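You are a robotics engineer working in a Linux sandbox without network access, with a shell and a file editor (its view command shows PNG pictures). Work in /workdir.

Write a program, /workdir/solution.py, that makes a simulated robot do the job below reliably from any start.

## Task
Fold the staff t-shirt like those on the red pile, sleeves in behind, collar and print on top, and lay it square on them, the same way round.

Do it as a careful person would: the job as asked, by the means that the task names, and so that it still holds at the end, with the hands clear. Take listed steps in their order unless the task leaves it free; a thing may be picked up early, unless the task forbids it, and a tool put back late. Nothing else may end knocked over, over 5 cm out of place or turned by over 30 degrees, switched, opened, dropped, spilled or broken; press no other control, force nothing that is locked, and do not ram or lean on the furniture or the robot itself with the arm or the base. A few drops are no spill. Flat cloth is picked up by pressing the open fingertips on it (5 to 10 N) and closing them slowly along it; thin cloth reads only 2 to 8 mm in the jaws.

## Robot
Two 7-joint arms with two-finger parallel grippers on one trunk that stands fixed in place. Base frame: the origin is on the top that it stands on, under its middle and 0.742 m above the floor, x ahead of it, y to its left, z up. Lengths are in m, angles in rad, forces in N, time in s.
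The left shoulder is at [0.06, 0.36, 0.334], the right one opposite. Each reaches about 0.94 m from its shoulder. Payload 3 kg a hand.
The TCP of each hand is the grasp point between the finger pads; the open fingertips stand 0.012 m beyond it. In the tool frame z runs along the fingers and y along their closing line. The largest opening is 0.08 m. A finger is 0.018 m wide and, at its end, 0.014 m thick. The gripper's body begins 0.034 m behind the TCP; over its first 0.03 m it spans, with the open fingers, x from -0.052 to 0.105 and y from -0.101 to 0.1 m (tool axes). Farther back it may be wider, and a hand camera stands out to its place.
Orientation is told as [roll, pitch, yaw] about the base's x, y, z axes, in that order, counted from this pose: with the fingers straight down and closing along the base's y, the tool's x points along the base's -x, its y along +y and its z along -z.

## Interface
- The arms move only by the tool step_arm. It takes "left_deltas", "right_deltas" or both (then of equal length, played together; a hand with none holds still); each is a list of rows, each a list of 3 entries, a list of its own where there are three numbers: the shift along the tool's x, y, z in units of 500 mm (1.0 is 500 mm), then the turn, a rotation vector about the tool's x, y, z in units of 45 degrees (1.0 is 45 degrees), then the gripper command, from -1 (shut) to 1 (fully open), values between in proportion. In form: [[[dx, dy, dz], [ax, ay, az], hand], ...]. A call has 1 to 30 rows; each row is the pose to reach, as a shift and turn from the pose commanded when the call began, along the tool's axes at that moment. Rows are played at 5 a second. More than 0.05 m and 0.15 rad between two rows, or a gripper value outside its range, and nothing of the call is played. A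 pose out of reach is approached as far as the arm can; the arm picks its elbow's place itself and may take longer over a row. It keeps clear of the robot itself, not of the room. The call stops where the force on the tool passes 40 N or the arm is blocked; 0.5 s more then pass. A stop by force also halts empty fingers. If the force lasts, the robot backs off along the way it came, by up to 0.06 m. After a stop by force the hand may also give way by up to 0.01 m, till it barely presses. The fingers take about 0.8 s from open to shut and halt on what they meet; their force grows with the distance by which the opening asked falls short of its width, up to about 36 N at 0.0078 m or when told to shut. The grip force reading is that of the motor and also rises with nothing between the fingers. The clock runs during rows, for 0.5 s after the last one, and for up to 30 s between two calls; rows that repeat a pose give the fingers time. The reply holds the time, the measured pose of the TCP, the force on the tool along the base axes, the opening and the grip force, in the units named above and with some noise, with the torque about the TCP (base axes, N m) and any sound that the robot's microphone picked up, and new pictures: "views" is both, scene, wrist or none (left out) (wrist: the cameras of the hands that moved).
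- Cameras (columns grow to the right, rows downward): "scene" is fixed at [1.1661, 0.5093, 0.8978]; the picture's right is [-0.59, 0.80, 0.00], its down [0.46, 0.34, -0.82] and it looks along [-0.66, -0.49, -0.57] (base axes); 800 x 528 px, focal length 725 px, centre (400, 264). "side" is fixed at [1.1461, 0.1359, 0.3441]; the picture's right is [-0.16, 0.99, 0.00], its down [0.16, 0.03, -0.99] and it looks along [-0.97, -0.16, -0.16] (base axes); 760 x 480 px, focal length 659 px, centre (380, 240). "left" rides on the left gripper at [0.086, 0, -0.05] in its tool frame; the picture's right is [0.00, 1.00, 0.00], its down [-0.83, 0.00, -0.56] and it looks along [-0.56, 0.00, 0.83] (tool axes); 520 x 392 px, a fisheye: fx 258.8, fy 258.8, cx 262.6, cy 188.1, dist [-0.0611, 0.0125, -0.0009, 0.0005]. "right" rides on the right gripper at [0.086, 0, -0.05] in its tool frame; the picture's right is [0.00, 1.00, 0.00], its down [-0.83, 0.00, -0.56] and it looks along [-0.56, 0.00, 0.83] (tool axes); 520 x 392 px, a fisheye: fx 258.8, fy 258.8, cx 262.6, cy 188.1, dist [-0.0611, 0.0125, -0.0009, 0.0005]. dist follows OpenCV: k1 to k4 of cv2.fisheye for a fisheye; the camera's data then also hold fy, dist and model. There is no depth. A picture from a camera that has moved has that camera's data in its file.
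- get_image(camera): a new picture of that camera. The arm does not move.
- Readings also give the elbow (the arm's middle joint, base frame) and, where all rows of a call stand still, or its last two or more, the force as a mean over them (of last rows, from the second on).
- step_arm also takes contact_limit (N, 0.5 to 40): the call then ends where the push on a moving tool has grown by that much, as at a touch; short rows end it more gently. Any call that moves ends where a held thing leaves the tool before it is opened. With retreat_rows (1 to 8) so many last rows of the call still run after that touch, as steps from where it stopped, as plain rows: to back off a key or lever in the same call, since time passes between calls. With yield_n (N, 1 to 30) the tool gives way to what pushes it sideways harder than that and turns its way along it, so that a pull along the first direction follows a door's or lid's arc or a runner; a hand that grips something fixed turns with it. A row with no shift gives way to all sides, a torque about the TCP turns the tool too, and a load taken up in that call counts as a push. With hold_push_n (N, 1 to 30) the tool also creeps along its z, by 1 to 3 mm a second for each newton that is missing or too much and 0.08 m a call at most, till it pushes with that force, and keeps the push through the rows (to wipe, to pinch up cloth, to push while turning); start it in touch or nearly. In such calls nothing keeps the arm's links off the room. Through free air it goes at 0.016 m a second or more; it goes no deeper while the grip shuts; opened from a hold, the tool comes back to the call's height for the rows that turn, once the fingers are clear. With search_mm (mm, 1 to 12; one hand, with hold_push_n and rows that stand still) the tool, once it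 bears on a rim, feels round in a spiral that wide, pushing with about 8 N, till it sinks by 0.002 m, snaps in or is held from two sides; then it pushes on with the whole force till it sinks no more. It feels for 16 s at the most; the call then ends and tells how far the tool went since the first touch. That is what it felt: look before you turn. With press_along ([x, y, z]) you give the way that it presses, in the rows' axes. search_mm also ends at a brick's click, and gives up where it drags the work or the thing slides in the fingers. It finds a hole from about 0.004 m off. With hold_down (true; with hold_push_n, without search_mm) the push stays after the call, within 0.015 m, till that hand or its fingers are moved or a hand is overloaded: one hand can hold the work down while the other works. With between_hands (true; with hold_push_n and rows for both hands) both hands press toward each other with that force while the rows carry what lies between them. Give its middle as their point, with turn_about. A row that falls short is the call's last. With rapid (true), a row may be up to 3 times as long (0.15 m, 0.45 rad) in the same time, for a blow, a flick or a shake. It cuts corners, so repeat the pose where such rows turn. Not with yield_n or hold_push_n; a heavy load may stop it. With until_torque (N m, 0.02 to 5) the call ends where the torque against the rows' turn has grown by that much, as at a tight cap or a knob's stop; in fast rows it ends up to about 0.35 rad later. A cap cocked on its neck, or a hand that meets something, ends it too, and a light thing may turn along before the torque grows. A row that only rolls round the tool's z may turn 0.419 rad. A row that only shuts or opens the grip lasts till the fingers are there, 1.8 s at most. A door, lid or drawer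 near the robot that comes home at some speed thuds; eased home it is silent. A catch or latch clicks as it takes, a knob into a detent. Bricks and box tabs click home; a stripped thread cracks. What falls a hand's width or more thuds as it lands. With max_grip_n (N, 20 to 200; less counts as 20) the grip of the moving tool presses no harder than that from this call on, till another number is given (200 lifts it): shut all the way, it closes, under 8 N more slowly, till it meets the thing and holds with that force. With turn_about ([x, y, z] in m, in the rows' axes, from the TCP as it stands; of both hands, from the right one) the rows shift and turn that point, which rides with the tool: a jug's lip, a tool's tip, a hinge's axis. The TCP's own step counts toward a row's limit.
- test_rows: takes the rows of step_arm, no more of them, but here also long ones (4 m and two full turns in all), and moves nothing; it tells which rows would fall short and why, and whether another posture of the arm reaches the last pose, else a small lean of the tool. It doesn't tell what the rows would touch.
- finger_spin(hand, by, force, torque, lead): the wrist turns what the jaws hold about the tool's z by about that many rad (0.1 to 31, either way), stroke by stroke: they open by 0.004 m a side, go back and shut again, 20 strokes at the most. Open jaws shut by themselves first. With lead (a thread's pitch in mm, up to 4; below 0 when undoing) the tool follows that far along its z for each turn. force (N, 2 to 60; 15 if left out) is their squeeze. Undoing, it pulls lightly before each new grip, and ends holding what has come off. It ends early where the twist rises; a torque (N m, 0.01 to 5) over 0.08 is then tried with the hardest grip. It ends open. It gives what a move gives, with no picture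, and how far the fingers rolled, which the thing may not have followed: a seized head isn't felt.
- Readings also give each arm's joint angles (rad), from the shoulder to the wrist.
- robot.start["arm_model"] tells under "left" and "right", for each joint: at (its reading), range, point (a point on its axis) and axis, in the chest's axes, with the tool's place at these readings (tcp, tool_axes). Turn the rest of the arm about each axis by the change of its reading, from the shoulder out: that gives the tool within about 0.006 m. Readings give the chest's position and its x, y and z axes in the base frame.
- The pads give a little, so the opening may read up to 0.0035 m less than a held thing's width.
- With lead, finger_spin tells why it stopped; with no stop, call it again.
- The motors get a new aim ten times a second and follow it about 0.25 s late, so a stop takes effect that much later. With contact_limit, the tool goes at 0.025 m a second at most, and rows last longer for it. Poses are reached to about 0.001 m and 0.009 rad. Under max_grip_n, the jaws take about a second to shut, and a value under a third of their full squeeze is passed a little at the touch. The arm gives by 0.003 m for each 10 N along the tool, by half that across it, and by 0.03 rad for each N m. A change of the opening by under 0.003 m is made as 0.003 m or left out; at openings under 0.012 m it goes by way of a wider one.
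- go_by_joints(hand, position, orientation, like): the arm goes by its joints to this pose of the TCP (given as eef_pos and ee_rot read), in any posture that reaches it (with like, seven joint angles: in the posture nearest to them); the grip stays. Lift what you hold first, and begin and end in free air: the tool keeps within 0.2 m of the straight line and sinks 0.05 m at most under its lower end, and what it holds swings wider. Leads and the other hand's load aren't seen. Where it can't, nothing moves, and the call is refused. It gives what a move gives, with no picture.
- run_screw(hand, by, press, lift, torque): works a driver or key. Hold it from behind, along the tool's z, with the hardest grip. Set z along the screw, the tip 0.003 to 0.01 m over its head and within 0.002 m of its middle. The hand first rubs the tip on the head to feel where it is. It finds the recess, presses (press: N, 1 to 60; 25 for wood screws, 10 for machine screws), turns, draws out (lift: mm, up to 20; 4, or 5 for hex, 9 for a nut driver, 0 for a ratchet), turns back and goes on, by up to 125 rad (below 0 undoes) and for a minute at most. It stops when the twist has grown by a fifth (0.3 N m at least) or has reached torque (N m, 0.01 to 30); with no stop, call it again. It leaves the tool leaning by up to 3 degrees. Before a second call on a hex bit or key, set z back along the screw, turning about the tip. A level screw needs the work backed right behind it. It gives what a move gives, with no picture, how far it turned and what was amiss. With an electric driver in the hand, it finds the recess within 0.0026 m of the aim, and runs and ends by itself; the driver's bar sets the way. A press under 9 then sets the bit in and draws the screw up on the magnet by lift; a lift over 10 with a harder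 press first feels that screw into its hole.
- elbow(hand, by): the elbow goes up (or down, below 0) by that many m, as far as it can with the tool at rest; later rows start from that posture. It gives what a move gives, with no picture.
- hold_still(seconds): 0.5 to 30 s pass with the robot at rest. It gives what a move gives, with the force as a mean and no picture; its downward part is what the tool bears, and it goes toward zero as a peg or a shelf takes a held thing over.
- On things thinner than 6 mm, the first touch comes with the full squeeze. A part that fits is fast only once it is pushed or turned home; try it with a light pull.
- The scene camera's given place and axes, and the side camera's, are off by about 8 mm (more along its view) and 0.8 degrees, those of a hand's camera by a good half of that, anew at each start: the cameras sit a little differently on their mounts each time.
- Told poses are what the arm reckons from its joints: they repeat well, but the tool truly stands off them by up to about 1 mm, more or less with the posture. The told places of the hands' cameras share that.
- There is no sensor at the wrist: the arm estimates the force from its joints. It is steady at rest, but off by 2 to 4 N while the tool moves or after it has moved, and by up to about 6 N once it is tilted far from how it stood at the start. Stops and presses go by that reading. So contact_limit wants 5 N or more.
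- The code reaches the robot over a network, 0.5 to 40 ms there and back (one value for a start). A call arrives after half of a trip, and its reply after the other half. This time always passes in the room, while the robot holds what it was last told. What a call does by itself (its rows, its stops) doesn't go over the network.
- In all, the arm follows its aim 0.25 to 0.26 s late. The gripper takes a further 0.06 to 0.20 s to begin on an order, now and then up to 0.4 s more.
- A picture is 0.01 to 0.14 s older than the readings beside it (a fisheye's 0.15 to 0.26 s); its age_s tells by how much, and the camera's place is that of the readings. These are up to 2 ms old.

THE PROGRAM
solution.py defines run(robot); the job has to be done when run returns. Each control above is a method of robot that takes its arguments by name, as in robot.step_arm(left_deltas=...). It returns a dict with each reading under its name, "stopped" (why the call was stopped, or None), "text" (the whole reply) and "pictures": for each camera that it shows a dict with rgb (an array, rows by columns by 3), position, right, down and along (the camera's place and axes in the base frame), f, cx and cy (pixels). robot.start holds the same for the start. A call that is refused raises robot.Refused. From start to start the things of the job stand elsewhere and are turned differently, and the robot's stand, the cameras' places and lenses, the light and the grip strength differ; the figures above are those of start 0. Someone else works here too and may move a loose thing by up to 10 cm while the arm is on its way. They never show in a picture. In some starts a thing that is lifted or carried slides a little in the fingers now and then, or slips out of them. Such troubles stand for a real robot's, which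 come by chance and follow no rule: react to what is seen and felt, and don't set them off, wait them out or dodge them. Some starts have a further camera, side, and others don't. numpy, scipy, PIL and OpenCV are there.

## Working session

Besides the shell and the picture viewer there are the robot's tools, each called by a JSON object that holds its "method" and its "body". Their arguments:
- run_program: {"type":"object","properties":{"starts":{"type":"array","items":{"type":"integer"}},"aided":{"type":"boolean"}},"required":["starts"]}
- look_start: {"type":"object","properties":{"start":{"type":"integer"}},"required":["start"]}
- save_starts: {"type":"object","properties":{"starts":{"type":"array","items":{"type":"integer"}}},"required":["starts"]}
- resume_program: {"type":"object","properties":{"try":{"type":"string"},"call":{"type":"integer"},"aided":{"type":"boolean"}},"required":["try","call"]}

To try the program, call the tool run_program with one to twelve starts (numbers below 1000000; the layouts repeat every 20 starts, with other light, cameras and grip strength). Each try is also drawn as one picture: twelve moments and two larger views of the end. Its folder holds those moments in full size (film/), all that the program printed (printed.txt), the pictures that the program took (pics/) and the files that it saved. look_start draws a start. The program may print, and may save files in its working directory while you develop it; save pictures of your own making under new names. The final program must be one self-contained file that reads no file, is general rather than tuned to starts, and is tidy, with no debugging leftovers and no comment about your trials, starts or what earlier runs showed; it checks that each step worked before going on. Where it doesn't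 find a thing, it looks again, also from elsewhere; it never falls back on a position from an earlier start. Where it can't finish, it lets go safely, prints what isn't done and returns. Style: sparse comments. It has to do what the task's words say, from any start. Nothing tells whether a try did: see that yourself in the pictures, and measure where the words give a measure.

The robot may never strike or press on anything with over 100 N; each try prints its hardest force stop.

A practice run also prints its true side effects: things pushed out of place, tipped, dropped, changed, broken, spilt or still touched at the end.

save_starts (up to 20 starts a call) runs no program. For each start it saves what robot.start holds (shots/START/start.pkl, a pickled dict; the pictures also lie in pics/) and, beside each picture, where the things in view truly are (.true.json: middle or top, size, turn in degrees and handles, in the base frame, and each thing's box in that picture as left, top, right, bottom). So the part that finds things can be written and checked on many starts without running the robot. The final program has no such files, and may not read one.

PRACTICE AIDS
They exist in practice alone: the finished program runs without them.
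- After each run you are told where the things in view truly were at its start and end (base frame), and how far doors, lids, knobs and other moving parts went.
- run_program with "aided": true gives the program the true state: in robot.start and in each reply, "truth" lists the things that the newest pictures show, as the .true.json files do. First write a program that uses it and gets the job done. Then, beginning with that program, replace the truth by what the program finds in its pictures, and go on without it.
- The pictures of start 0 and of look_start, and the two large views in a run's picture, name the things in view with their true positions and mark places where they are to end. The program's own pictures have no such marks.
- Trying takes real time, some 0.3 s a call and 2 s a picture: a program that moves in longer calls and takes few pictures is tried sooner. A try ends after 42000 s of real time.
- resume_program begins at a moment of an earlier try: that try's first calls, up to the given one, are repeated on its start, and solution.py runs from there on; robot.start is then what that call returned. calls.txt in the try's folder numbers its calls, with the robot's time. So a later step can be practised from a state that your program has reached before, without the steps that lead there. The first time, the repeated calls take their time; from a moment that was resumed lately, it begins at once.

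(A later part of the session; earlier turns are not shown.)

```bash
cd /workdir && cat dev/job.py
```

```text
HANG = np.array([0.38, 0.0, 1.04])
HANG_YAW = {"left": 0.55, "right": 3.54}
BACK_LENGTH = 0.66
HEM = 0.052
DIAGONAL = 0.732
SEAM = 0.23
EMPTY = 0.0006
BOTH_LAYERS = 0.0055
ATTEMPTS = 8
PATS = np.array([(-0.11, 0.115), (0.02, 0.115), (0.14, 0.115), (0.14, 0.05), (0.14, -0.05), (0.14, -0.115), (0.02, -0.115), (-0.11, -0.115)])
LOOKOUTS = np.array([[(0.5, 0.3, 0), (0.4, -0.14, 0)], [(0.35, 0.62, 0), (0.45, -0.5, 0)], [(0.62, 0.2, 0), (0.3, -0.2, 0)]])


class Job:
    def __init__(self, robot):
        self.arms = Arms(robot)
        self.trim = {h: np.zeros(3) for h in HANDS}
        self.idle = dict.fromkeys(HANDS, 0.0)
        self.table, self.heights = -0.005, []
        self.pile = self.home = self.brink = None
        self.spread_on = self.folded = None
        self.attempt = 0

    def holds(self, hand):
        return self.arms.aim[hand][2] == 0

    def has_cloth(self, hand):
        return self.holds(hand) and EMPTY <= self.arms.width(hand) < 0.025

    def insist(self, complaint, errors, limits):
        """Limits widen a little with each attempt."""
        log('insist',complaint,np.array(errors,float),np.array(limits))  #dev
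        if np.any(np.greater(errors, np.multiply(limits, 1 + 0.06 * self.attempt))):
            raise Setback(complaint)
        if VAR.get('force','#') in complaint: VAR.pop('force'); raise Setback('FORCED '+complaint)  #dev

    def go(self, *steps, **options):
        if not self.arms.move(*steps, **options):
            raise Setback(self.arms.reading["stopped"] or "a pose was out of reach")
        if any(self.holds(h) and not self.has_cloth(h) for h in HANDS):
            raise Setback("the shirt is not in the fingers")

    def set_jaws(self, hands, opening):
        for _ in range(3):
            if self.arms.move({h: (None, None, opening) for h in hands}, views='both' * (opening == 0)):
                return

    def route(self, *stations):
        """Steps through stations {hand: (position, yaw, tilt)}, each hand leaning as its arm needs."""
        now = {h: (p, *yaw_and_tilt(turn)) for h, (p, turn, _) in self.arms.aim.items() if any(h in s for s in stations)}
        paths = {h: [] for h in now}
        for station in stations:
            legs = {}
            for h, old in now.items():
                now[h] = (*station[h], *(None, old[1], np.zeros(3))[len(station[h]):]) if h in station else old
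                legs[h] = [(p, easy_yaw(h, p, yaw), tilt) for p, yaw, tilt in (old, now[h])]
            count = np.ceil(max(max(length(b[0] - a[0]) / 0.069, abs(b[1] - a[1]) / 0.45, 1) for a, b in legs.values()))
            for h, leg in legs.items():
                for f in np.arange(1, count + 1) / count:
                    p, yaw, tilt = (a + f * (b - a) for a, b in zip(*leg))
                    paths[h].append((p if f == 1 or self.holds(h) else kept_clear(h, p), yaw, tilt))
        poses = {h: [None if h in paths else self.arms.aim[h]] * max(map(len, paths.values())) for h in HANDS}
        for h in sorted(paths, reverse=True) * len(paths):
            poses[h] = leaning_path(h, paths[h], poses[OTHER[h]], self.pile)
        return [dict(zip(paths, step)) for step in zip(*(poses[h] for h in paths))]

    def overhead(self, hand, target, height, yaw=None, beyond=0.12):
        ahead = toward(bearing(hand, target) if yaw is None else yaw)
        reach = (target - SHOULDER[hand]) * LEVEL
        place = kept_clear(hand, target + height * UP - unit(reach) * excess(length(reach) - 0.56))
        p, turn = camera_pose(place, target + beyond * height * ahead, np.cross(UP, ahead))
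        return (p, *yaw_and_tilt(turn))

    def photograph(self, hands, *steps):
        self.go(*steps, {"rows": 2, **{h: () for h in hands}}, views="both", **FAST)  #dev
        #final self.go(*steps, {"rows": 2, **{h: () for h in hands}}, views="wrist", **FAST)
        return [View(self.arms.reading["pictures"][h], self.trim[h]) for h in hands]

    def look(self, station):
        """Pictures from the hands of a station; any other free hand goes aside."""
        free = [h for h in HANDS if not self.holds(h)]
        rise = {h: (self.arms.place(h) * LEVEL + 0.24 * UP,) for h in free if self.arms.place(h)[2] < 0.2}
        aside = {h: (np.array([0.36, 0.69 * SIDE[h], 0.36]), -0.3 * SIDE[h]) for h in free}
        steps = self.route(*filter(None, [rise, aside | station]))
        steps[-1] = {h: (*pose, 0.08) for h, pose in steps[-1].items()}
        views = self.photograph(list(station), *steps) if station else self.go(*steps, **FAST)
        self.arms.raise_elbows(free)
        return views

    def look_at(self, target, way=None):
        hand = min(HANDS, key=lambda h: self.holds(h) + abs(length((target - SHOULDER[h]) * LEVEL) - 0.4))
        yaw = None if way is None else np.clip(way, *bearing(hand, target) + np.array([-0.6, 0.6]))
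        return self.look({hand: self.overhead(hand, target, 0.48, yaw, 0.22)})

    def search(self, name, find):
        views = []
        for left, right in LOOKOUTS:
            views += self.look({"left": self.overhead("left", left, 0.58), "right": self.overhead("right", right, 0.62)})
            found = find(views)
            if found is not None:
                return found, views
        raise Setback(f"{name} is not in view")

    def pinch(self, grips, opening, slack=0.15, inward=0.0, thickness=EMPTY):
        """Pinch up cloth at {hand: (point, yaw)}; a hand leans only about its closing line."""
        twist, tilt = (m.ravel() for m in np.meshgrid(np.linspace(-slack, slack, 13), np.linspace(-0.64, 0.64, 33)))
        options = {}
        for h, (p, yaw) in grips.items():
            p = p * LEVEL + (self.table + PILE_HEIGHT * (pile_gap(self.pile, p) < 0.02) + 0.016) * UP
            turns = spin((yaw + twist)[:, None] * UP) @ DOWNWARD @ spin(tilt[:, None] * [0, 1, 0])
            cost = 0.1 * tilt ** 2 + 0.02 * (twist / slack) ** 2 + 0.2 * excess(abs(wound(h, p, yaw + twist)) - 2.4)
            options[h] = (p, turns, cost + 0.5 * strain(h, p + 0.06 * UP, turns, self.pile))
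        chosen = best_pair(options, self.pile, self.arms.aim)
        log('pinch',{h:(np.round(options[h][0]-.016*UP,3).tolist(),*np.round([grips[h][1],twist[i],tilt[i],strain(h,options[h][0],options[h][1][i],self.pile)],2).tolist()) for h,i in chosen.items()})  #dev
        for h, i in chosen.items():
            spot, turn = options[h][0] + inward * abs(twist[i]), options[h][1][i]
            self.go(*self.route({h: (kept_clear(h, spot + 0.134 * UP), *yaw_and_tilt(turn))}), **FAST)
            self.arms.raise_elbows([h], 0.06)
            self.go({h: (spot + 0.064 * UP, turn, opening)}, {h: (spot + 0.026 * UP,), "step": 0.013}, **FAST)
            self.touch(h)
        if thickness == EMPTY:
            self.set_jaws(grips, 0.0)
        for h in grips:
            for again in range(2):
                if self.holds(h) and self.arms.width(h) >= thickness:
                    break
                if self.holds(h):
                    log('MISSED',h)  #dev
                    self.set_jaws([h], opening + 0.01 * again)
                self.press_and_shut(h)
        self.go()

    def touch(self, hand):
        self.idle[hand] = -self.arms.aim[hand][1][:, 2] @ self.arms.reading[hand + "_force"]
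        self.arms.move({hand: (self.arms.place(hand) * LEVEL + (self.table - 0.005) * UP,)}, step=0.004, contact_limit=5)
        if length(self.arms.reading[hand + "_force"]) > 18:
            self.arms.move({hand: (self.arms.place(hand) + 0.0015 * UP,)})

    def press_and_shut(self, hand):
        push = float(np.clip(8 + self.idle[hand], 6.5, 10))
        if not self.arms.move({"rows": 5, hand: ()}, {hand: (None, None, 0.0)}, hold_push_n=push, views='both'):
            self.set_jaws([hand], 0.0)

    def locate_pile(self):
        """Seen from two opposite ways, the print also shows how far each camera sits off its told place."""
        rough, survey = self.search("the pile", lambda views: find_pile(views, self.table))
        target = rough(0.03, 0, PILE_HEIGHT)
        views = [self.look({"right": self.overhead("right", target, 0.44, bearing("right", target) + turn)})[0]
                 for turn in (-0.6, np.pi - 0.6)]
        views += self.look({"left": self.overhead("left", rough(0.07), 0.48)})
        marks = [find_print(*plan_view([v], self.table + PILE_HEIGHT), rough(PILE_PRINT)) for v in views]
        if any(mark is None for mark in marks) or np.ptp(marks, axis=0).max() > 0.06:
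            raise Setback("the views of the pile do not agree")
        for h, i in (("right", 0), ("left", 2)):
            self.trim[h] += ((marks[0] + marks[1]) / 2 - marks[i]) @ views[i].axes
        views = [View(v.camera, self.trim[h]) for v, h in zip(views + survey, ("right", "right", "left", *HANDS))]
        piles = [find_pile([v], self.table) or rough for v in views[:2]]
        log('trim',self.trim,*[(p.origin.round(4),round(np.degrees(p.angle),1),0) for p in piles])  #dev
        self.pile = Frame((piles[0].origin + piles[1].origin) / 2, heading(piles[0].a + piles[1].a))
        self.brink = find_brink(views, self.pile)

    def pinch_tip(self):
        """The left hand takes the heap by a tip that sticks out; returns the heap's middle."""
        heap, _ = self.search("the shirt", lambda views: loose_cloth(views, self.pile))
        found = sorted(tips(heap), key=lambda t: self.brink.local(t[0])[0] > 0.01 or pile_gap(self.pile, t[0]) < 0.035)
        tip, out = found[self.attempt // 2 % len(found)]
        heap = loose_cloth(self.look({"left": self.overhead("left", tip - 0.03 * out, 0.42)}), self.pile)
        if heap is None:
            raise Setback("the shirt is no longer where it was seen")
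        tip, out = min(tips(heap), key=lambda t: length(t[0] - tip))
        self.pinch({"left": (GRID[heap][length(GRID[heap] - tip) < 0.04].mean(0), heading(-out))}, 0.06, slack=1.1)
        self.heights.append(self.arms.place("left")[2] - 0.016)
        self.table = self.pile.origin[2] = min(self.heights)
        return GRID[heap].mean(0)

    def pinch_folded(self):
        """Hung by both layers on the right near its fold, a folded shirt has the left sleeve's corner lowest."""
        shirt, self.folded = self.folded, None
        spots = shirt(0.22, np.linspace(-0.09, -0.04, 11)) if pile_gap(self.pile, shirt(0.2, 0.06)) > -0.03 else shirt(0.315, [-0.105])
        gap = pile_gap(self.pile, spots)
        spot = spots[excess(0.07 - np.maximum(gap, -2.5 * gap)).argmin()]
        self.look({})
        yaw = min((shirt.angle + np.pi / 2, shirt.angle - np.pi / 2), key=lambda yaw: abs(wound("right", spot, yaw) - 0.6))
        self.pinch({"right": (spot, yaw)}, 0.064, thickness=BOTH_LAYERS)
        return spot

    def hang(self, hand, middle):
        self.look({})
        p, tilt = self.arms.place(hand), 1.45 * toward(bearing(hand, HANG) - np.pi / 2)
        self.go(*self.route({hand: ((p + middle) / 2 * LEVEL + max(p[2], 0.25) * UP,)},
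                            {hand: (middle * LEVEL + max(p[2], 0.65) * UP, HANG_YAW[hand])},
                            {hand: (HANG, HANG_YAW[hand], tilt)}), **FAST)

    def take_lowest(self, hand):
        eye, ways = HANG * LEVEL + 0.265 * UP, toward(-SIDE[hand] * np.radians([92, 148, 120]))
        poses = [camera_pose(eye - 0.31 * way, eye + 0.065 * UP, np.cross(UP, way)) for way in ways]
        for lower in (0, 0.2, 0.4):
            if lower:
                self.go({OTHER[hand]: (HANG - lower * UP,)})
            corner, bulge = lowest_corner([self.photograph([hand], {hand: pose})[0] for pose in poses], eye + 0.035 * UP)
            log('corner',corner,bulge)  #dev
            if corner is not None:
                break
        else:
            raise Setback("no hanging corner is in view")
        spot = corner + 0.024 * UP
        for way in ways[::-1]:
            turn = spin(1.6 * np.cross(way, UP)) @ down(heading(way))
            self.go({hand: (spot - 0.11 * way, turn)}, {hand: (spot + 0.008 * way,), "step": 0.025}, **FAST)
            self.set_jaws([hand], 0.0)
            if self.has_cloth(hand):
                return length(self.arms.place(OTHER[hand]) - spot), bulge
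            self.go({hand: (None, None, 0.08)}, {hand: (spot - 0.11 * way,)})
        raise Setback("the hanging corner was missed")

    def hand_over(self, hand, span):
        """The upper hand goes down past the lower one and lets go."""
        def ends(slope):
            arm = (span / 2 - 0.025) * np.array([0, np.cos(slope), SIDE[hand] * np.sin(slope)])
            return {h: (HANG - 0.4 * UP + SIDE[h] * arm, -SIDE[h] * np.pi / 2) for h in HANDS}

        self.go(*self.route(ends(0), ends(-0.7)), views='scene', **FAST)
        self.set_jaws([hand], 0.08)

    def swing_clear(self, hand, bulge):
        """Drawn away from the loose sleeve, the diagonal lets it swing clear underneath."""
        shifts = {OTHER[hand]: (0.3, 0, -0.62)}
        if bulge @ toward(3.6) < 0.035:
            shifts = {hand: (0.14, -0.03 * SIDE[hand], -0.1), OTHER[hand]: (-0.14, 0.07 * SIDE[hand], -0.72)}
        log('swing',hand,len(shifts),bulge@toward(3.6))  #dev
        self.go(*self.route({h: (HANG + s, *yaw_and_tilt(self.arms.aim[h][1])) for h, s in shifts.items()}), views='scene')

    def push_pile(self, hand, goal):
        """The fingertips push the pile's far end towards the other hand."""
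        way = -SIDE[hand] * self.pile.l
        start, end = (pile(0.11, 0.151 * SIDE[hand], 0.023) for pile in (self.pile, goal))
        backhand = hand == "left" and abs(wound(hand, end, heading(-way))) < 2.4
        turn = spin(-(0.6 if backhand else 0.12) * self.pile.a) @ down(heading(-way if backhand else way))
        self.go(*self.route({hand: (start - 0.04 * way + 0.16 * UP, *yaw_and_tilt(turn))}), **FAST)
        sag = self.arms.place(hand) - self.arms.measured(hand)[0]
        beside = start - 0.04 * way + sag
        self.arms.move({hand: (beside + 0.08 * UP, turn, 0.025), "step": 0.03}, {hand: (beside,)},
                       {hand: (start + sag,)}, {hand: (end + sag,)}, step=0.009, views='both')
        self.go({hand: (self.arms.place(hand) - 0.035 * way + 0.015 * UP,)})
        views = self.look({"right": self.overhead("right", goal(0.03, 0, PILE_HEIGHT), 0.44)})
        self.pile = find_pile(views, self.table, goal(PILE_PRINT)) or goal
        log('slid',*[np.array([*f.local(self.pile.origin),np.degrees(wrap(self.pile.angle-f.angle))]).round(3) for f in (goal,self.home)])  #dev
        self.look({})

    def fetch_pile(self):
        """A pile whose far corner is out of the left hand's reach is turned nearer until the job is done."""
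        beyond = length((self.pile(0.147, -0.14) - SHOULDER["left"]) * LEVEL) - 0.918
        if beyond > 0.025 and not self.home:
            self.home = self.pile
            turned = Frame(self.pile(-0.16), self.pile.angle + beyond / 0.31)
            self.push_pile("right", Frame(turned(0.16), turned.angle))

    def put_pile_back(self):
        for _ in range(2):
< truncated lines 262-267 >
...s the opposite hem corner."""
        middle = HANG if any(map(self.holds, HANDS)) else self.pinch_folded() if self.folded else self.pinch_tip()
        for _ in range(3):
            hand = next(filter(self.holds, HANDS))
            self.hang(hand, middle)
            if hand == "left":
                self.fetch_pile()
            (span, bulge), middle = self.take_lowest(OTHER[hand]), HANG
            log('span',span)  #dev
            if span > 0.66:
                self.swing_clear(hand, bulge)
                return max(span + 0.022, DIAGONAL)
            self.hand_over(hand, span)
        raise Setback("the shirt does not hang free")

    def spread(self, diagonal):
        """Taut between a sleeve and the opposite hem corner, the shirt is swept onto the table, shoulders first."""
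        run = spreading_site(self.pile, self.brink)
        sleeve = run(0.17, 0.25, 0.04 + 0.03 * (pile_gap(self.pile, run(0.17, 0.25)) < 0.04))
        rays = sleeve + np.linspace(0.47, diagonal - 0.02, 9)[:, None, None] * toward(run.angle - np.arange(1.25, 1.6, 0.03))
        along, across = run.local(rays[:-1])
        cost = awkward("right", rays[:-1]) + 2 * excess(self.brink.local(rays[-1])[0] + 0.13) + 0.05 * across - 0.3 * along
        i, j = np.unravel_index(cost.argmin(), cost.shape)
        ray, rest = rays[:, j], rays[i, j]
        log('spread',run.origin,np.degrees(run.angle),length(self.arms.place("left") - self.arms.place("right")),np.array(run.local(ray[-1])),np.array(run.local(rest)))  #dev

        def hold(*places):
            return {h: (p, run.angle + turn) for h, p, turn in zip(HANDS, places, (-np.pi / 2, np.pi / 2))}

        def taut(p, slope=0.5):
            return hold(p, p + diagonal * (np.sin(slope) * UP - np.cos(slope) * run.l))

        self.go(*self.route(hold(run(0.05, 0.27, 0.58), run(0.05, -0.39, 0.64)), taut(run(-0.09, 0.2, 0.31))), **FAST)
        self.arms.raise_elbows(HANDS)
        steps = self.route(taut(run(-0.11, 0.2, 0.258)), taut(run(-0.015, 0.217, 0.218)), taut(sleeve))
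        self.go(steps[0] | {"rows": 3}, *steps[1:], views='scene', **FAST)
        self.go(*self.route({"right": (ray[-3] + 0.27 * UP,)}, {"right": (ray[-1] + 0.1 * UP,)},
                            {"right": (rest + 0.05 * UP,)}), step=0.045)
        self.set_jaws(["right"], 0.08)
        return Frame(run(0.013, 0.005), run.angle - 0.33)

    def look_at_collar(self, site):
        cloth = loose_cloth(self.look_at(site(0.03, -0.01), site.angle), self.pile)
        found = None if cloth is None else find_collar(cloth, site)
        if found: log('neck',found[0].origin,np.degrees(found[0].angle),np.array(site.local(found[0].origin)),*[e[58] for e in found[1]])  #dev
        return found or (None, None)

    def release_sleeve(self, site):
        """The sleeve is kept for another sweep unless both shoulders lie open."""
        neck, edges = self.look_at_collar(site)
        p = self.arms.place("left")
        if not neck or neck.local(p)[1] < 0.235:
            if neck or self.attempt % 2:
                self.go({"left": (kept_clear("left", p - 0.12 * self.brink.a + 0.03 * UP),)}, {"left": (None, None, 0.08)})
            raise Setback("the shirt did not spread out")
        slope = wrap(heading(edges[1][45] - edges[1][8]) - neck.angle + np.pi / 2)
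        log('slope',slope)  #dev
        if slope > 0.72 or slope < 0.27 and not self.attempt:
            raise Setback("a shoulder is tucked under")
        seam = Frame(edges[0][0], heading(edges[0][50] - edges[0][5]))
        along, across = seam.local(p)
        log('sleeve',along,across,neck.local(p)[1])  #dev
        self.go({"left": (seam(max(along, 0.24), min(across, -0.022), p[2]),)}, step=0.015)
        # The loosened fingers stroke the sleeve's pleat off the shoulder.
        p = self.arms.place("left") - 0.016 * UP
        self.arms.move({"left": (p, None, 0.016)}, {"left": (p + 0.08 * toward(site.angle + 0.33),)}, step=0.012)
        self.set_jaws(["left"], 0.08)

    def take_shoulders(self, site, next_site):
        neck, edges = self.look_at_collar(site)
        if not neck:
            raise Setback("the collar does not lie open")
        grips, flips, i = {}, {}, round(0.145 / CELL)
        for h, edge in zip(HANDS, edges):
            inward = heading(edge[i + 6] - edge[i - 12]) - SIDE[h] * np.pi / 2
            p = edge[i] + 0.018 * toward(inward)
            poses = (p, inward), (next_site(SHOULDER_DROP, SIDE[h] * SHOULDER_GRIP), next_site.angle)
            flips[h] = min((0, np.pi * (h == "left")), key=lambda flip: np.ptp([0, *(wound(h, q, yaw + flip) for q, yaw in poses)]))
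            grips[h] = (p, inward + flips[h])
        self.pinch(grips, 0.05, slack=0.7, inward=0.022 * neck.a)
        log("flips",flips)  #dev
        self.spread_on = None
        return flips

    def halve(self, site, flips):
        """Hanging by its shoulders, the shirt is laid down hem first and then back over itself."""
        log('halve',site.origin,np.degrees(site.angle))  #dev

        def hold(along, up, tilt=0.35):
            return {h: (site(along, SIDE[h] * SHOULDER_GRIP, up), site.angle + flips[h], tilt * site.l) for h in HANDS}

        planned, site = site, Frame(site(HEM, 0.022), site.angle)
        hanging = hold(0.08, 0.69, 0)
        rise = {h: (kept_clear(h, 0.8 * self.arms.place(h) + 0.2 * hanging[h][0] + 0.1 * UP),) for h in HANDS}
        self.go(*self.route(rise, hanging), **FAST)
        self.go(*self.route(hold(-0.03, 0.671)), {"rows": 5}, views='scene')
        self.arms.raise_elbows(HANDS)
        self.go(*self.route(hold(-0.03, 0.626), hold(0.12, 0.561), hold(0.24, 0.441)), step=0.03)
        corner = find_hem(common(self.photograph(HANDS), "cloth", GRID + (self.table + 0.004) * UP, unseen=1), planned)
        offset = corner - (HEM, SEAM)
        shift = np.clip(np.nan_to_num(offset), -0.04, 0.04)
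        site = Frame(planned(*shift), site.angle)
        log('hem',corner,site.origin)  #dev
        end = hold(SHOULDER_DROP, 0.025, 0.4)
        for p, _, _ in end.values():
            p[2] += np.interp(pile_gap(self.pile, p), [0.04, 0.12, 0.14], [PILE_HEIGHT + 0.008, 0.012, 0])
        above = {h: (p + 0.015 * site.a + 0.05 * UP, *turn) for h, (p, *turn) in end.items()}
        self.go(*self.route(hold(0.395, 0.311, 0), hold(0.195, 0.21, 0.4), above, end), step=0.03, views='scene')
        self.arms.move({h: (self.arms.place(h) - 0.005 * SIDE[h] * site.l,) for h in HANDS})
        self.set_jaws(HANDS, 0.04)
        self.folded = site
        self.insist("the hem does not lie straight", abs(np.nan_to_num(offset - shift, nan=0.025)), 0.022)

    def take_crease(self):
        """Both hands pinch the two layers where the left side is to fold under; returns how far the middle is from the neck."""
        site = self.folded
        views = self.look_at(site(0.18, 0.07))
        cloth, ink = plan_view(views, self.table + 0.012)
        middle, mask = find_print(cloth, ink, site(PRINT)), loose_cloth(views, self.pile)
        if middle is None or mask is None:
            # Face down, its right side lies on the left.
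            self.folded = None if mask is None else Frame(site(0, 0.17), site.angle)
            raise Setback("the print is not on top")
        rim, horns = rim_and_horns(mask)
        expected = Frame(middle, site.angle)(HORN[0] - PRINT, HORN[1])
        horn = min(rim[horns], key=lambda p: length(p - expected), default=middle)
        log('horn',np.array(site.local(horn)),np.array(site.local(middle)))  #dev
        self.insist("the chest does not lie flat", np.abs(Frame(expected, site.angle).local(horn)), (0.032, 0.04))
        # A slant between collar and print is more shear than turn.
        slant = wrap(heading(middle - horn) + np.arcsin(HORN[1] / length(middle - horn)) - site.angle)
        angle = site.angle + 0.3 * slant - 0.01
        neck = Frame(Frame(horn, angle)(*-HORN, self.table), angle)
        shirt = self.folded = Frame(neck(0, neck.local(middle)[1] / 2), angle)
        fold = 0.15 + np.median(np.nan_to_num(run_out(cloth, shirt(0.15, CREASE + np.linspace(-0.02, 0.02, 5)), shirt.a, 0.28)))
        log('crease',shirt.origin,np.degrees(wrap(shirt.angle-site.angle)),np.array(site.local(shirt.origin)),fold,0.15+run_out(cloth, shirt(0.15, [-.14,0,.14]), shirt.a, 0.28),shirt.local(middle)[0])  #dev
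        self.insist("the halved shirt is not as long as the pile", abs(fold - 0.005 - PILE_SIZE[0]), 0.03)
        near = np.clip(shirt.local(site(HEM + 0.026, CREASE))[0], 0.06, 0.088)
        grips = {"right": (shirt(near, CREASE), shirt.angle), "left": (shirt(fold - 0.03, CREASE), shirt.angle + np.pi)}
        self.pinch(grips, 0.064, thickness=BOTH_LAYERS)
        return fold / 2 - 0.006

    def follow_pile(self):
        """The pile may have been moved since it was measured."""
        views = self.photograph(["right"])
        seen = find_pile(views, self.table, self.pile(PILE_PRINT), 0.45)
        log('follow',seen and (np.round(self.pile.local(seen.origin),4),np.degrees(wrap(seen.angle-self.pile.angle))))  #dev
        if seen and length(seen.origin - self.pile.origin) + 0.2 * abs(wrap(seen.angle - self.pile.angle)) > 0.03:
            self.pile = seen

    def lay_on_pile(self, middle):
        """Hanging by one crease, the shirt tucks its far side under as it is laid out and back."""
        shirt, self.folded = Frame(self.folded(middle), self.folded.angle), None
        along = {h: shirt.local(self.arms.place(h))[0] + SIDE[h] * 0.002 for h in HANDS}
        lean = {h: yaw_and_tilt(self.arms.aim[h][1])[1] @ shirt.l + 0.15 * (h == "right") for h in HANDS}
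        # The right hand is turned a little so that the collar does not curl under.
        yaw = {"left": np.pi, "right": 0.22}

        def hold(across, up, tilt=0.0, share=1.0, lead=0.0):
            turn = wrap(self.pile.angle - shirt.angle + 1) - 1
            f = Frame(shirt.origin + share * (self.pile.origin - shirt.origin), shirt.angle + share * turn)
            near = f(along["right"], across, PILE_HEIGHT + up)
            far = near + (along["left"] - along["right"]) * toward(f.angle + np.arange(-lead, 0.6, 0.005))
            far = far[excess(length(far - SHOULDER["left"]) - 0.93).argmin()]
            return {h: (p, f.angle + yaw[h], lean[h] * f.l - tilt * f.a) for h, p in zip(HANDS, (far, near))}

        self.go(*self.route(hold(0.0, 0.3, share=0)), views='scene')
        self.go(*self.route(*[hold(0.03 + 0.21 * s, 0.54, share=s) for s in (0.15, 0.6, 1)]), views='both')
        self.follow_pile()
        self.go(*self.route(hold(0.16, 0.54)), step=0.025)
        self.arms.raise_elbows(HANDS)
        self.go(*self.route(hold(0.11, 0.51, lead=0.07)), {"rows": 3}, step=0.02)
        self.go(*self.route(hold(-0.037, 0.373, lead=0.09), hold(-0.128, 0.279, lead=0.125)), step=0.025, views='both')
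        self.go(*self.route(hold(0.014, 0.126, 0.3), hold(0.115, 0.036, 0.5)), step=0.025, views='both')
        self.set_jaws(HANDS, 0.035)
        self.folded = Frame(self.pile(-middle), self.pile.angle)
        self.arms.move({h: (self.arms.place(h) - 0.07 * self.arms.aim[h][1][:, 2],) for h in HANDS}, step=0.02)

    def pat_edges(self):
        self.look({})
        for p in self.pile(*PATS.T, PILE_HEIGHT):
            if awkward("right", p) < 0.04:
                yaw = self.pile.angle + np.pi / 2 * (wound("right", p, self.pile.angle) < 0.5)
                self.go(*self.route({"right": (p + 0.09 * UP, yaw)}, {"right": (p + 0.055 * UP, yaw)}), **FAST)
                self.arms.move({"right": (p + 0.005 * UP, None, 0.05)}, step=0.004, contact_limit=5)
                self.go({"right": (p + 0.09 * UP,)})

    def check_pile(self):
        views = self.look({"right": self.overhead("right", self.pile.origin, 0.5)})
        self.arms.robot.get_image(camera='side') if 'side' in self.arms.robot.start['pictures'] else 0  #dev
        cloth, ink = plan_view(views, self.table + PILE_HEIGHT + 0.013)
        middle = find_print(cloth, ink, self.folded(PRINT))
        if middle is None:
            raise Setback("the print is not on top of the pile")
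        offset = np.subtract(self.folded.local(middle), (PRINT, 0))
        self.folded = Frame(self.folded(*offset), self.folded.angle)
        self.insist("the shirt is not in the middle of the pile", abs(offset), 0.028)
        reach = [np.nan_to_num(side, nan=1).max() for side in sides(cloth, self.pile, 0.26)[2:]]
        self.insist("the shirt sticks out over the pile", reach - PILE_SIZE[[1, 1, 0, 0]] / 2, (0.031, 0.03, 0.035, 0.034))

    def fold_shirt(self):
        if not self.pile:
            self.locate_pile()
        site, self.spread_on = self.spread_on, None
        if not site:
            site = self.spread(self.take_diagonal())
            self.release_sleeve(site)
            self.spread_on = site
        next_site = halving_site(self.pile, self.brink)
        self.halve(next_site, self.take_shoulders(site, next_site))
        self.lay_on_pile(self.take_crease())
        with suppress(Setback):
            self.pat_edges()
        self.check_pile()

    def regroup(self):
        """After a setback at most one hand keeps the shirt, and none if it still lies as last seen."""
        keeper = None if self.spread_on or self.folded else next(filter(self.has_cloth, HANDS), None)
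        self.set_jaws([h for h in HANDS if h != keeper], 0.08)

    def let_go(self):
        for hand in filter(self.holds, HANDS):
            spot = halving_site(self.pile, self.brink)(0.15, 0.1)
            with suppress(Setback):
                self.look({})
                self.go(*self.route({hand: (spot + 0.85 * UP, HANG_YAW[hand])}, {hand: (spot + 0.5 * UP, 0.0)}))
                self.arms.raise_elbows([hand])
                self.go(*self.route({hand: (spot + 0.14 * UP,)}))
            self.set_jaws([hand], 0.08)
        self.look({})

    def persevere(self):
        previous = None
        for self.attempt in range(ATTEMPTS):
            try:
                self.fold_shirt()
                return True
            except (Setback, self.arms.robot.Refused) as setback:
                print(f"Attempt {self.attempt + 1}: {setback}.")
                log('SETBACK',self.attempt,setback)  #dev
                with suppress(Setback, self.arms.robot.Refused):
                    self.regroup()
                    if str(setback) == previous:
                        self.let_go()
                previous = None if str(setback) == previous else str(setback)
        return False


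def run(robot):
    dev_setup(robot)  #dev
    job = Job(robot)
    if not job.persevere():
        print("Not done: the shirt does not lie neatly folded on the pile.")
        with suppress(Setback, robot.Refused):
            job.let_go()
    with suppress(Setback, robot.Refused):
        job.put_pile_back()
    if job.home and length(job.pile.origin - job.home.origin) > 0.045:
        print("Not done: the pile is not back in its place.")
```

```bash
cd /workdir && sed -n 258,270p dev/job.py; cat dev/plan.py; cat dev/hooks.py dev/spy.py
```

```text
            self.push_pile("right", Frame(turned(0.16), turned.angle))

    def put_pile_back(self):
        for _ in range(2):
            if self.home and self.home.local(self.pile(0.11))[1] > 0.02:
                self.look({})
                self.push_pile("left", self.home)

    def take_diagonal(self):
        """The lowest point of a hanging shirt is a corner; hung by a sleeve, it is the opposite hem corner."""
        middle = HANG if any(map(self.holds, HANDS)) else self.pinch_folded() if self.folded else self.pinch_tip()
        for _ in range(3):
            hand = next(filter(self.holds, HANDS))


VAR={}  #dev
CREASE = 0.138
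SHOULDER_GRIP = 0.195
SHOULDER_DROP = 0.06


def awkward(hand, p, mast=0.21):
    """How hard it is for a hand to work above a point: too near or far, or by the mast or the other arm."""
    p, own = p * LEVEL, SHOULDER[hand] * LEVEL
    reach, across = length(p - own), length(p - SHOULDER[OTHER[hand]] * LEVEL)
    past = own + unit(p - own) * np.clip(-unit(p - own) @ own, 0, reach)[..., None]
    return (0.5 * excess(0.30 - reach) + 3 * excess(0.23 - reach) + 3 * excess(reach - 0.74)
            + 3 * excess(mast - length(p)) + 3 * excess(0.14 - length(past))
            + 0.3 * excess(0.31 - across) + 3 * excess(0.25 - across))


def kept_clear(hand, p):
    for centre, room in ((0, 0.2), (SHOULDER[hand], 0.26), (SHOULDER[OTHER[hand]], 0.31)):
        away = (p - centre) * LEVEL
        p = p + unit(away) * excess(room - length(away))
    return p


def blocked(p):
    return excess(0.075 - length(p * LEVEL)) + sum(excess(0.11 - length((p - s) * LEVEL)) for s in SHOULDER.values())


def overhang(brink, p):
    over = np.maximum(brink.local(p)[0], -0.1 - brink.local(p)[1])
    return excess(over + 0.015) + 0.03 * excess(over + 0.1) + blocked(p)


def overlap(pile, p):
    return excess(0.02 - pile_gap(pile, p)) + 0.03 * excess(0.08 - pile_gap(pile, p))


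def best_site(cost, degrees, height):
    x, y, angle = (m.ravel() for m in np.meshgrid(np.arange(0.08, 0.62, 0.01), np.arange(-0.28, 0.385, 0.01),
                                                  np.radians(np.arange(*degrees, 5.0))))
    sites = Frame(np.stack([x, y, np.full_like(x, height)], -1), angle)
    costs = cost(sites)
    return Frame(sites.origin[costs.argmin()], angle[costs.argmin()])


def halving_site(pile, brink):
    """Where the neck of the halved shirt is to lie; its right side may rest on the pile."""
    def cost(site):
        total = awkward("right", site(0.06, CREASE)) + awkward("left", site(0.31, CREASE))
        total += sum(awkward(h, site(along, SIDE[h] * SHOULDER_GRIP)) for h in HANDS for along in (0.055, 0.35))
        total += sum(overhang(brink, site(0, across)) + 0.5 * overlap(pile, site(0, across)) for across in (0, 0.08))
        for across, on_table, off_pile in ((-0.23, 0.3, 0.1), (-0.12, 1, 0.2), (0.04, 2, 1), (0.14, 3, 3), (0.23, 1, 1)):
            for p in (site(along, across) for along in (0.04, 0.19, 0.345)):
                total += on_table * overhang(brink, p) + off_pile * overlap(pile, p)
        return total

    return best_site(cost, (-10, 71), pile.origin[2])


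def spreading_site(pile, brink):
    """Where the neck is to land, and the way of the sweep."""
    def cost(site):
        total = awkward("left", site(0.11, 0.17)) + awkward("right", site(-0.015, -0.2)) + awkward("right", site(0.3, -0.33))
        total += 2 * excess(0.095 - pile_gap(pile, site(-0.033, -0.2))) + 0.5 * overhang(brink, site(0.44, -0.42))
        total += sum(0.5 * awkward("left", site(*p), mast=0.165) for p in ((-0.11, 0.2), (-0.03, 0.215), (0.17, 0.25)))
        total += sum(blocked(site(-0.14, across)) for across in np.linspace(-0.4, 0.1, 11))
        for p in ((-0.03, -0.23), (-0.05, -0.06), (0, 0.09), (0.155, 0.195)):
            total += 3 * overhang(brink, site(*p)) + 2 * overlap(pile, site(*p))
        for p in ((0.17, 0.27), (0.21, 0.1), (0.25, -0.05), (0.28, -0.2)):
            total += 0.4 * overhang(brink, site(*p))
        return total + 0.1 * overlap(pile, site(0.06, -0.3))

    return best_site(cost, (-15, 21), pile.origin[2])


LIMB_RADII = np.array([0.04, 0.04, 0.04, 0.03, 0.06, 0.065, 0.055, 0.085, 0.07, 0.07, 0.08, 0.07])
PALM = np.array([(x, s * y, z) for s in (1, -1) for x, y, z in (
    (-0.052, 0.02, -0.042), (0.105, 0.02, -0.034), (0.025, 0.1, -0.034), (-0.025, 0.1, -0.034), (-0.025, 0.06, -0.034))])
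TILTS = 0.1 * np.array([(x, y, 0) for x in range(-16, 17) for y in range(-16, 17) if np.hypot(x, y) <= 16])
SWAY = 0.25 * length(TILTS[:, None] - TILTS) ** 2


def limbs(hand, p, turn):
    """Spheres along an arm with its elbow up, and the distance from its shoulder to its wrist."""
    x, y, z = np.moveaxis(turn, -1, 0)
    shoulder = SHOULDER[hand]
    back = shoulder - (p - 0.207 * z)
    wrist = p - 0.207 * z + 0.088 * unit(back - z * np.sum(back * z, -1, keepdims=True))
    span, way = length(wrist - shoulder), unit(wrist - shoulder)
    cos = np.clip((span ** 2 - 0.0475) / (0.654 * span), -1, 1)[..., None]
    elbow = shoulder + 0.327 * (cos * way + np.sqrt(1 - cos ** 2) * unit(UP - way * way[..., 2:]))
    spheres = [p - 0.065 * z + s * y for s in (-0.07, 0, 0.07)] + [p - 0.06 * z + 0.086 * x]
    spheres += [p - s * z for s in (0.14, 0.207, 0.25)] + [wrist + s * (elbow - wrist) for s in (0, 0.33, 0.66, 1)]
    return np.stack(spheres + [(elbow + shoulder) / 2], -2), span


def strain(hand, p, turns, pile, other=None):
    spheres, span = limbs(hand, p, turns)
    cost = 0.4 * excess(0.3 - span) + excess(0.25 - span) + 3 * excess(0.22 - span) + excess(span - 0.68) + 3 * excess(span - 0.71)
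    cost += excess(LIMB_RADII + 0.05 - length(spheres * LEVEL)).max(-1)
    for h, shoulder in SHOULDER.items():
        gap = spheres - shoulder
        gap[..., 2] = excess(gap[..., 2])
        cost += excess(LIMB_RADII + 0.11 - length(gap))[..., :7 if h == hand else None].max(-1)
    cost += excess(LIMB_RADII + 0.165 - length(spheres - SHOULDER[OTHER[hand]] * [1, 0.86, 1])).max(-1)
    palm = p + np.swapaxes(turns @ PALM.T, -1, -2)
    floor = pile.origin[2] + np.interp(pile_gap(pile, palm), [0.02, 0.04], [PILE_HEIGHT, 0]) if pile else 0
    cost += 5 * excess(floor + 0.018 - palm[..., 2]).max(-1)
    if other is not None:
        gaps = length(spheres[..., None, :] - limbs(OTHER[hand], *other[:2])[0])
        gap = (gaps - LIMB_RADII[:, None] - LIMB_RADII).min((-1, -2))
        cost += 0.5 * excess(0.085 - gap) + 2 * excess(0.065 - gap)
    return cost


def best_pair(options, pile, standing):
    """From {hand: (position, orientations, their costs)}, the orientations that suit both arms."""
    chosen, poses = {}, {h: None if h in options else standing[h] for h in HANDS}
    for hand in list(options) * len(options):
        p, turns, cost = options[hand]
        chosen[hand] = np.argmin(cost + strain(hand, p, turns, pile, poses[OTHER[hand]]))
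        poses[hand] = (p, turns[chosen[hand]])
    return chosen


def leaning_path(hand, path, others, pile):
    """Poses along a path of (position, yaw, tilt), leant smoothly so that the arm is strained least."""
    total, layers = 0.25 * length(TILTS) ** 2, []
    for (p, yaw, tilt), other, weight in zip(path, others, [1] * (len(path) - 1) + [3]):
        moves = total + SWAY
        turns = spin(TILTS + tilt) @ down(yaw)
        cost = 0.04 * length(TILTS) ** 2 + excess(length(TILTS + tilt) - 1.7) + strain(hand, p, turns, pile, other)
        total = (moves.min(1) if layers else total) + weight * cost
        layers.append((p, turns, moves.argmin(1)))
    poses, i = [], total.argmin()
    for p, turns, before in layers[::-1]:
        poses, i = [(p, turns[i])] + poses, before[i]
    return poses

XS=[(.36,.183),(.405,.124),(.311,.008),(.412,.079),(.311,-.072),(.421,-.047),(.391,.128),(.398,-.067),(.376,.064),(.424,.104),(.314,.011),(.383,.114),(.333,.055),(.396,.184),(.352,.025),(.374,.199),(.303,.069),(.3,-.039),(.444,.007),(.495,.132)]  #dev
ATTEMPTS=3
def dev_setup(robot):
    n=robot.shirt and int(np.argmin(length(np.array(XS)-robot.shirt['centre'][:2])))
    VAR.clear()
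    f=None
    if f: VAR['force']=f
    log(n,VAR)


import json as _json, time as _time, traceback as _tb
_LOG=open('log.txt','w')
def log(*a):
    print(*[np.round(x,4).tolist() if isinstance(x,(np.ndarray,float)) else x for x in a],file=_LOG,flush=True)
class Spy:
    def __init__(s,robot): s._r=robot; s.start=robot.start; s.Refused=robot.Refused; s.n=0; s.truth=robot.start.get('truth'); s.shirt=None; s.note(robot.start)
    def note(s,r):
        for t in r.get('truth') or []:
            if t['name']=='staff t-shirt': s.shirt=t; log('   truth',t)
            elif t['centre'][2]>.015 and (t['centre'],t['yaw'])!=s.__dict__.get('pile'): s.pile=(t['centre'],t['yaw']); log('   pile',dict(centre=t['centre'],yaw=t['yaw']))
    def __getattr__(s,name):
        def call(**k):
            t0=_time.time(); s.n+=1
            try: r=getattr(s._r,name)(**k)
            except s.Refused as e: log('#',s.n,name,'REFUSED',e); raise
            for c,v in (r.get('pictures') or {}).items():
                cv2.imwrite(f'c{s.n:03d}_{c}.png',v['rgb'][...,::-1])
                _json.dump({k:(x.tolist() if isinstance(x,np.ndarray) else x) for k,x in v.items() if k!='rgb'},open(f'c{s.n:03d}_{c}.json','w'))
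            extra=[l for l in r['text'].split('\n') if not l.startswith(('left_','right_','chest','time_s','left joints allow','right joints allow','stops so far','stopped in'))]
            fn=[f.name for f in _tb.extract_stack() if f.filename==__file__ and f.name not in('call','move','run','test','fits','go')][-2:]
            if 'left_eef_pos' in r and name!='test_rows':
                log('#',s.n,'/'.join(fn),'t',r['time_s'],*[f"{h[0]}{np.round(r[h+'_eef_pos'],3).tolist()} w{r[h+'_gripper_width']}" for h in HANDS if h+'_deltas' in k or k.get('hand')==h],list(r.get('pictures') or '') or '',r['stopped'] or '',extra or '')
                log('   state',*[(r[h+'_joint angles'],r[h+'_force']) for h in HANDS],'real',round(_time.time()-t0,1))
            else: log('#',s.n,'/'.join(fn),name,extra)
            s.note(r)
            return r
        return call
_run=run
def run(robot):
    try: _run(Spy(robot))
    except Exception: log(_tb.format_exc()); print('EXC')
```

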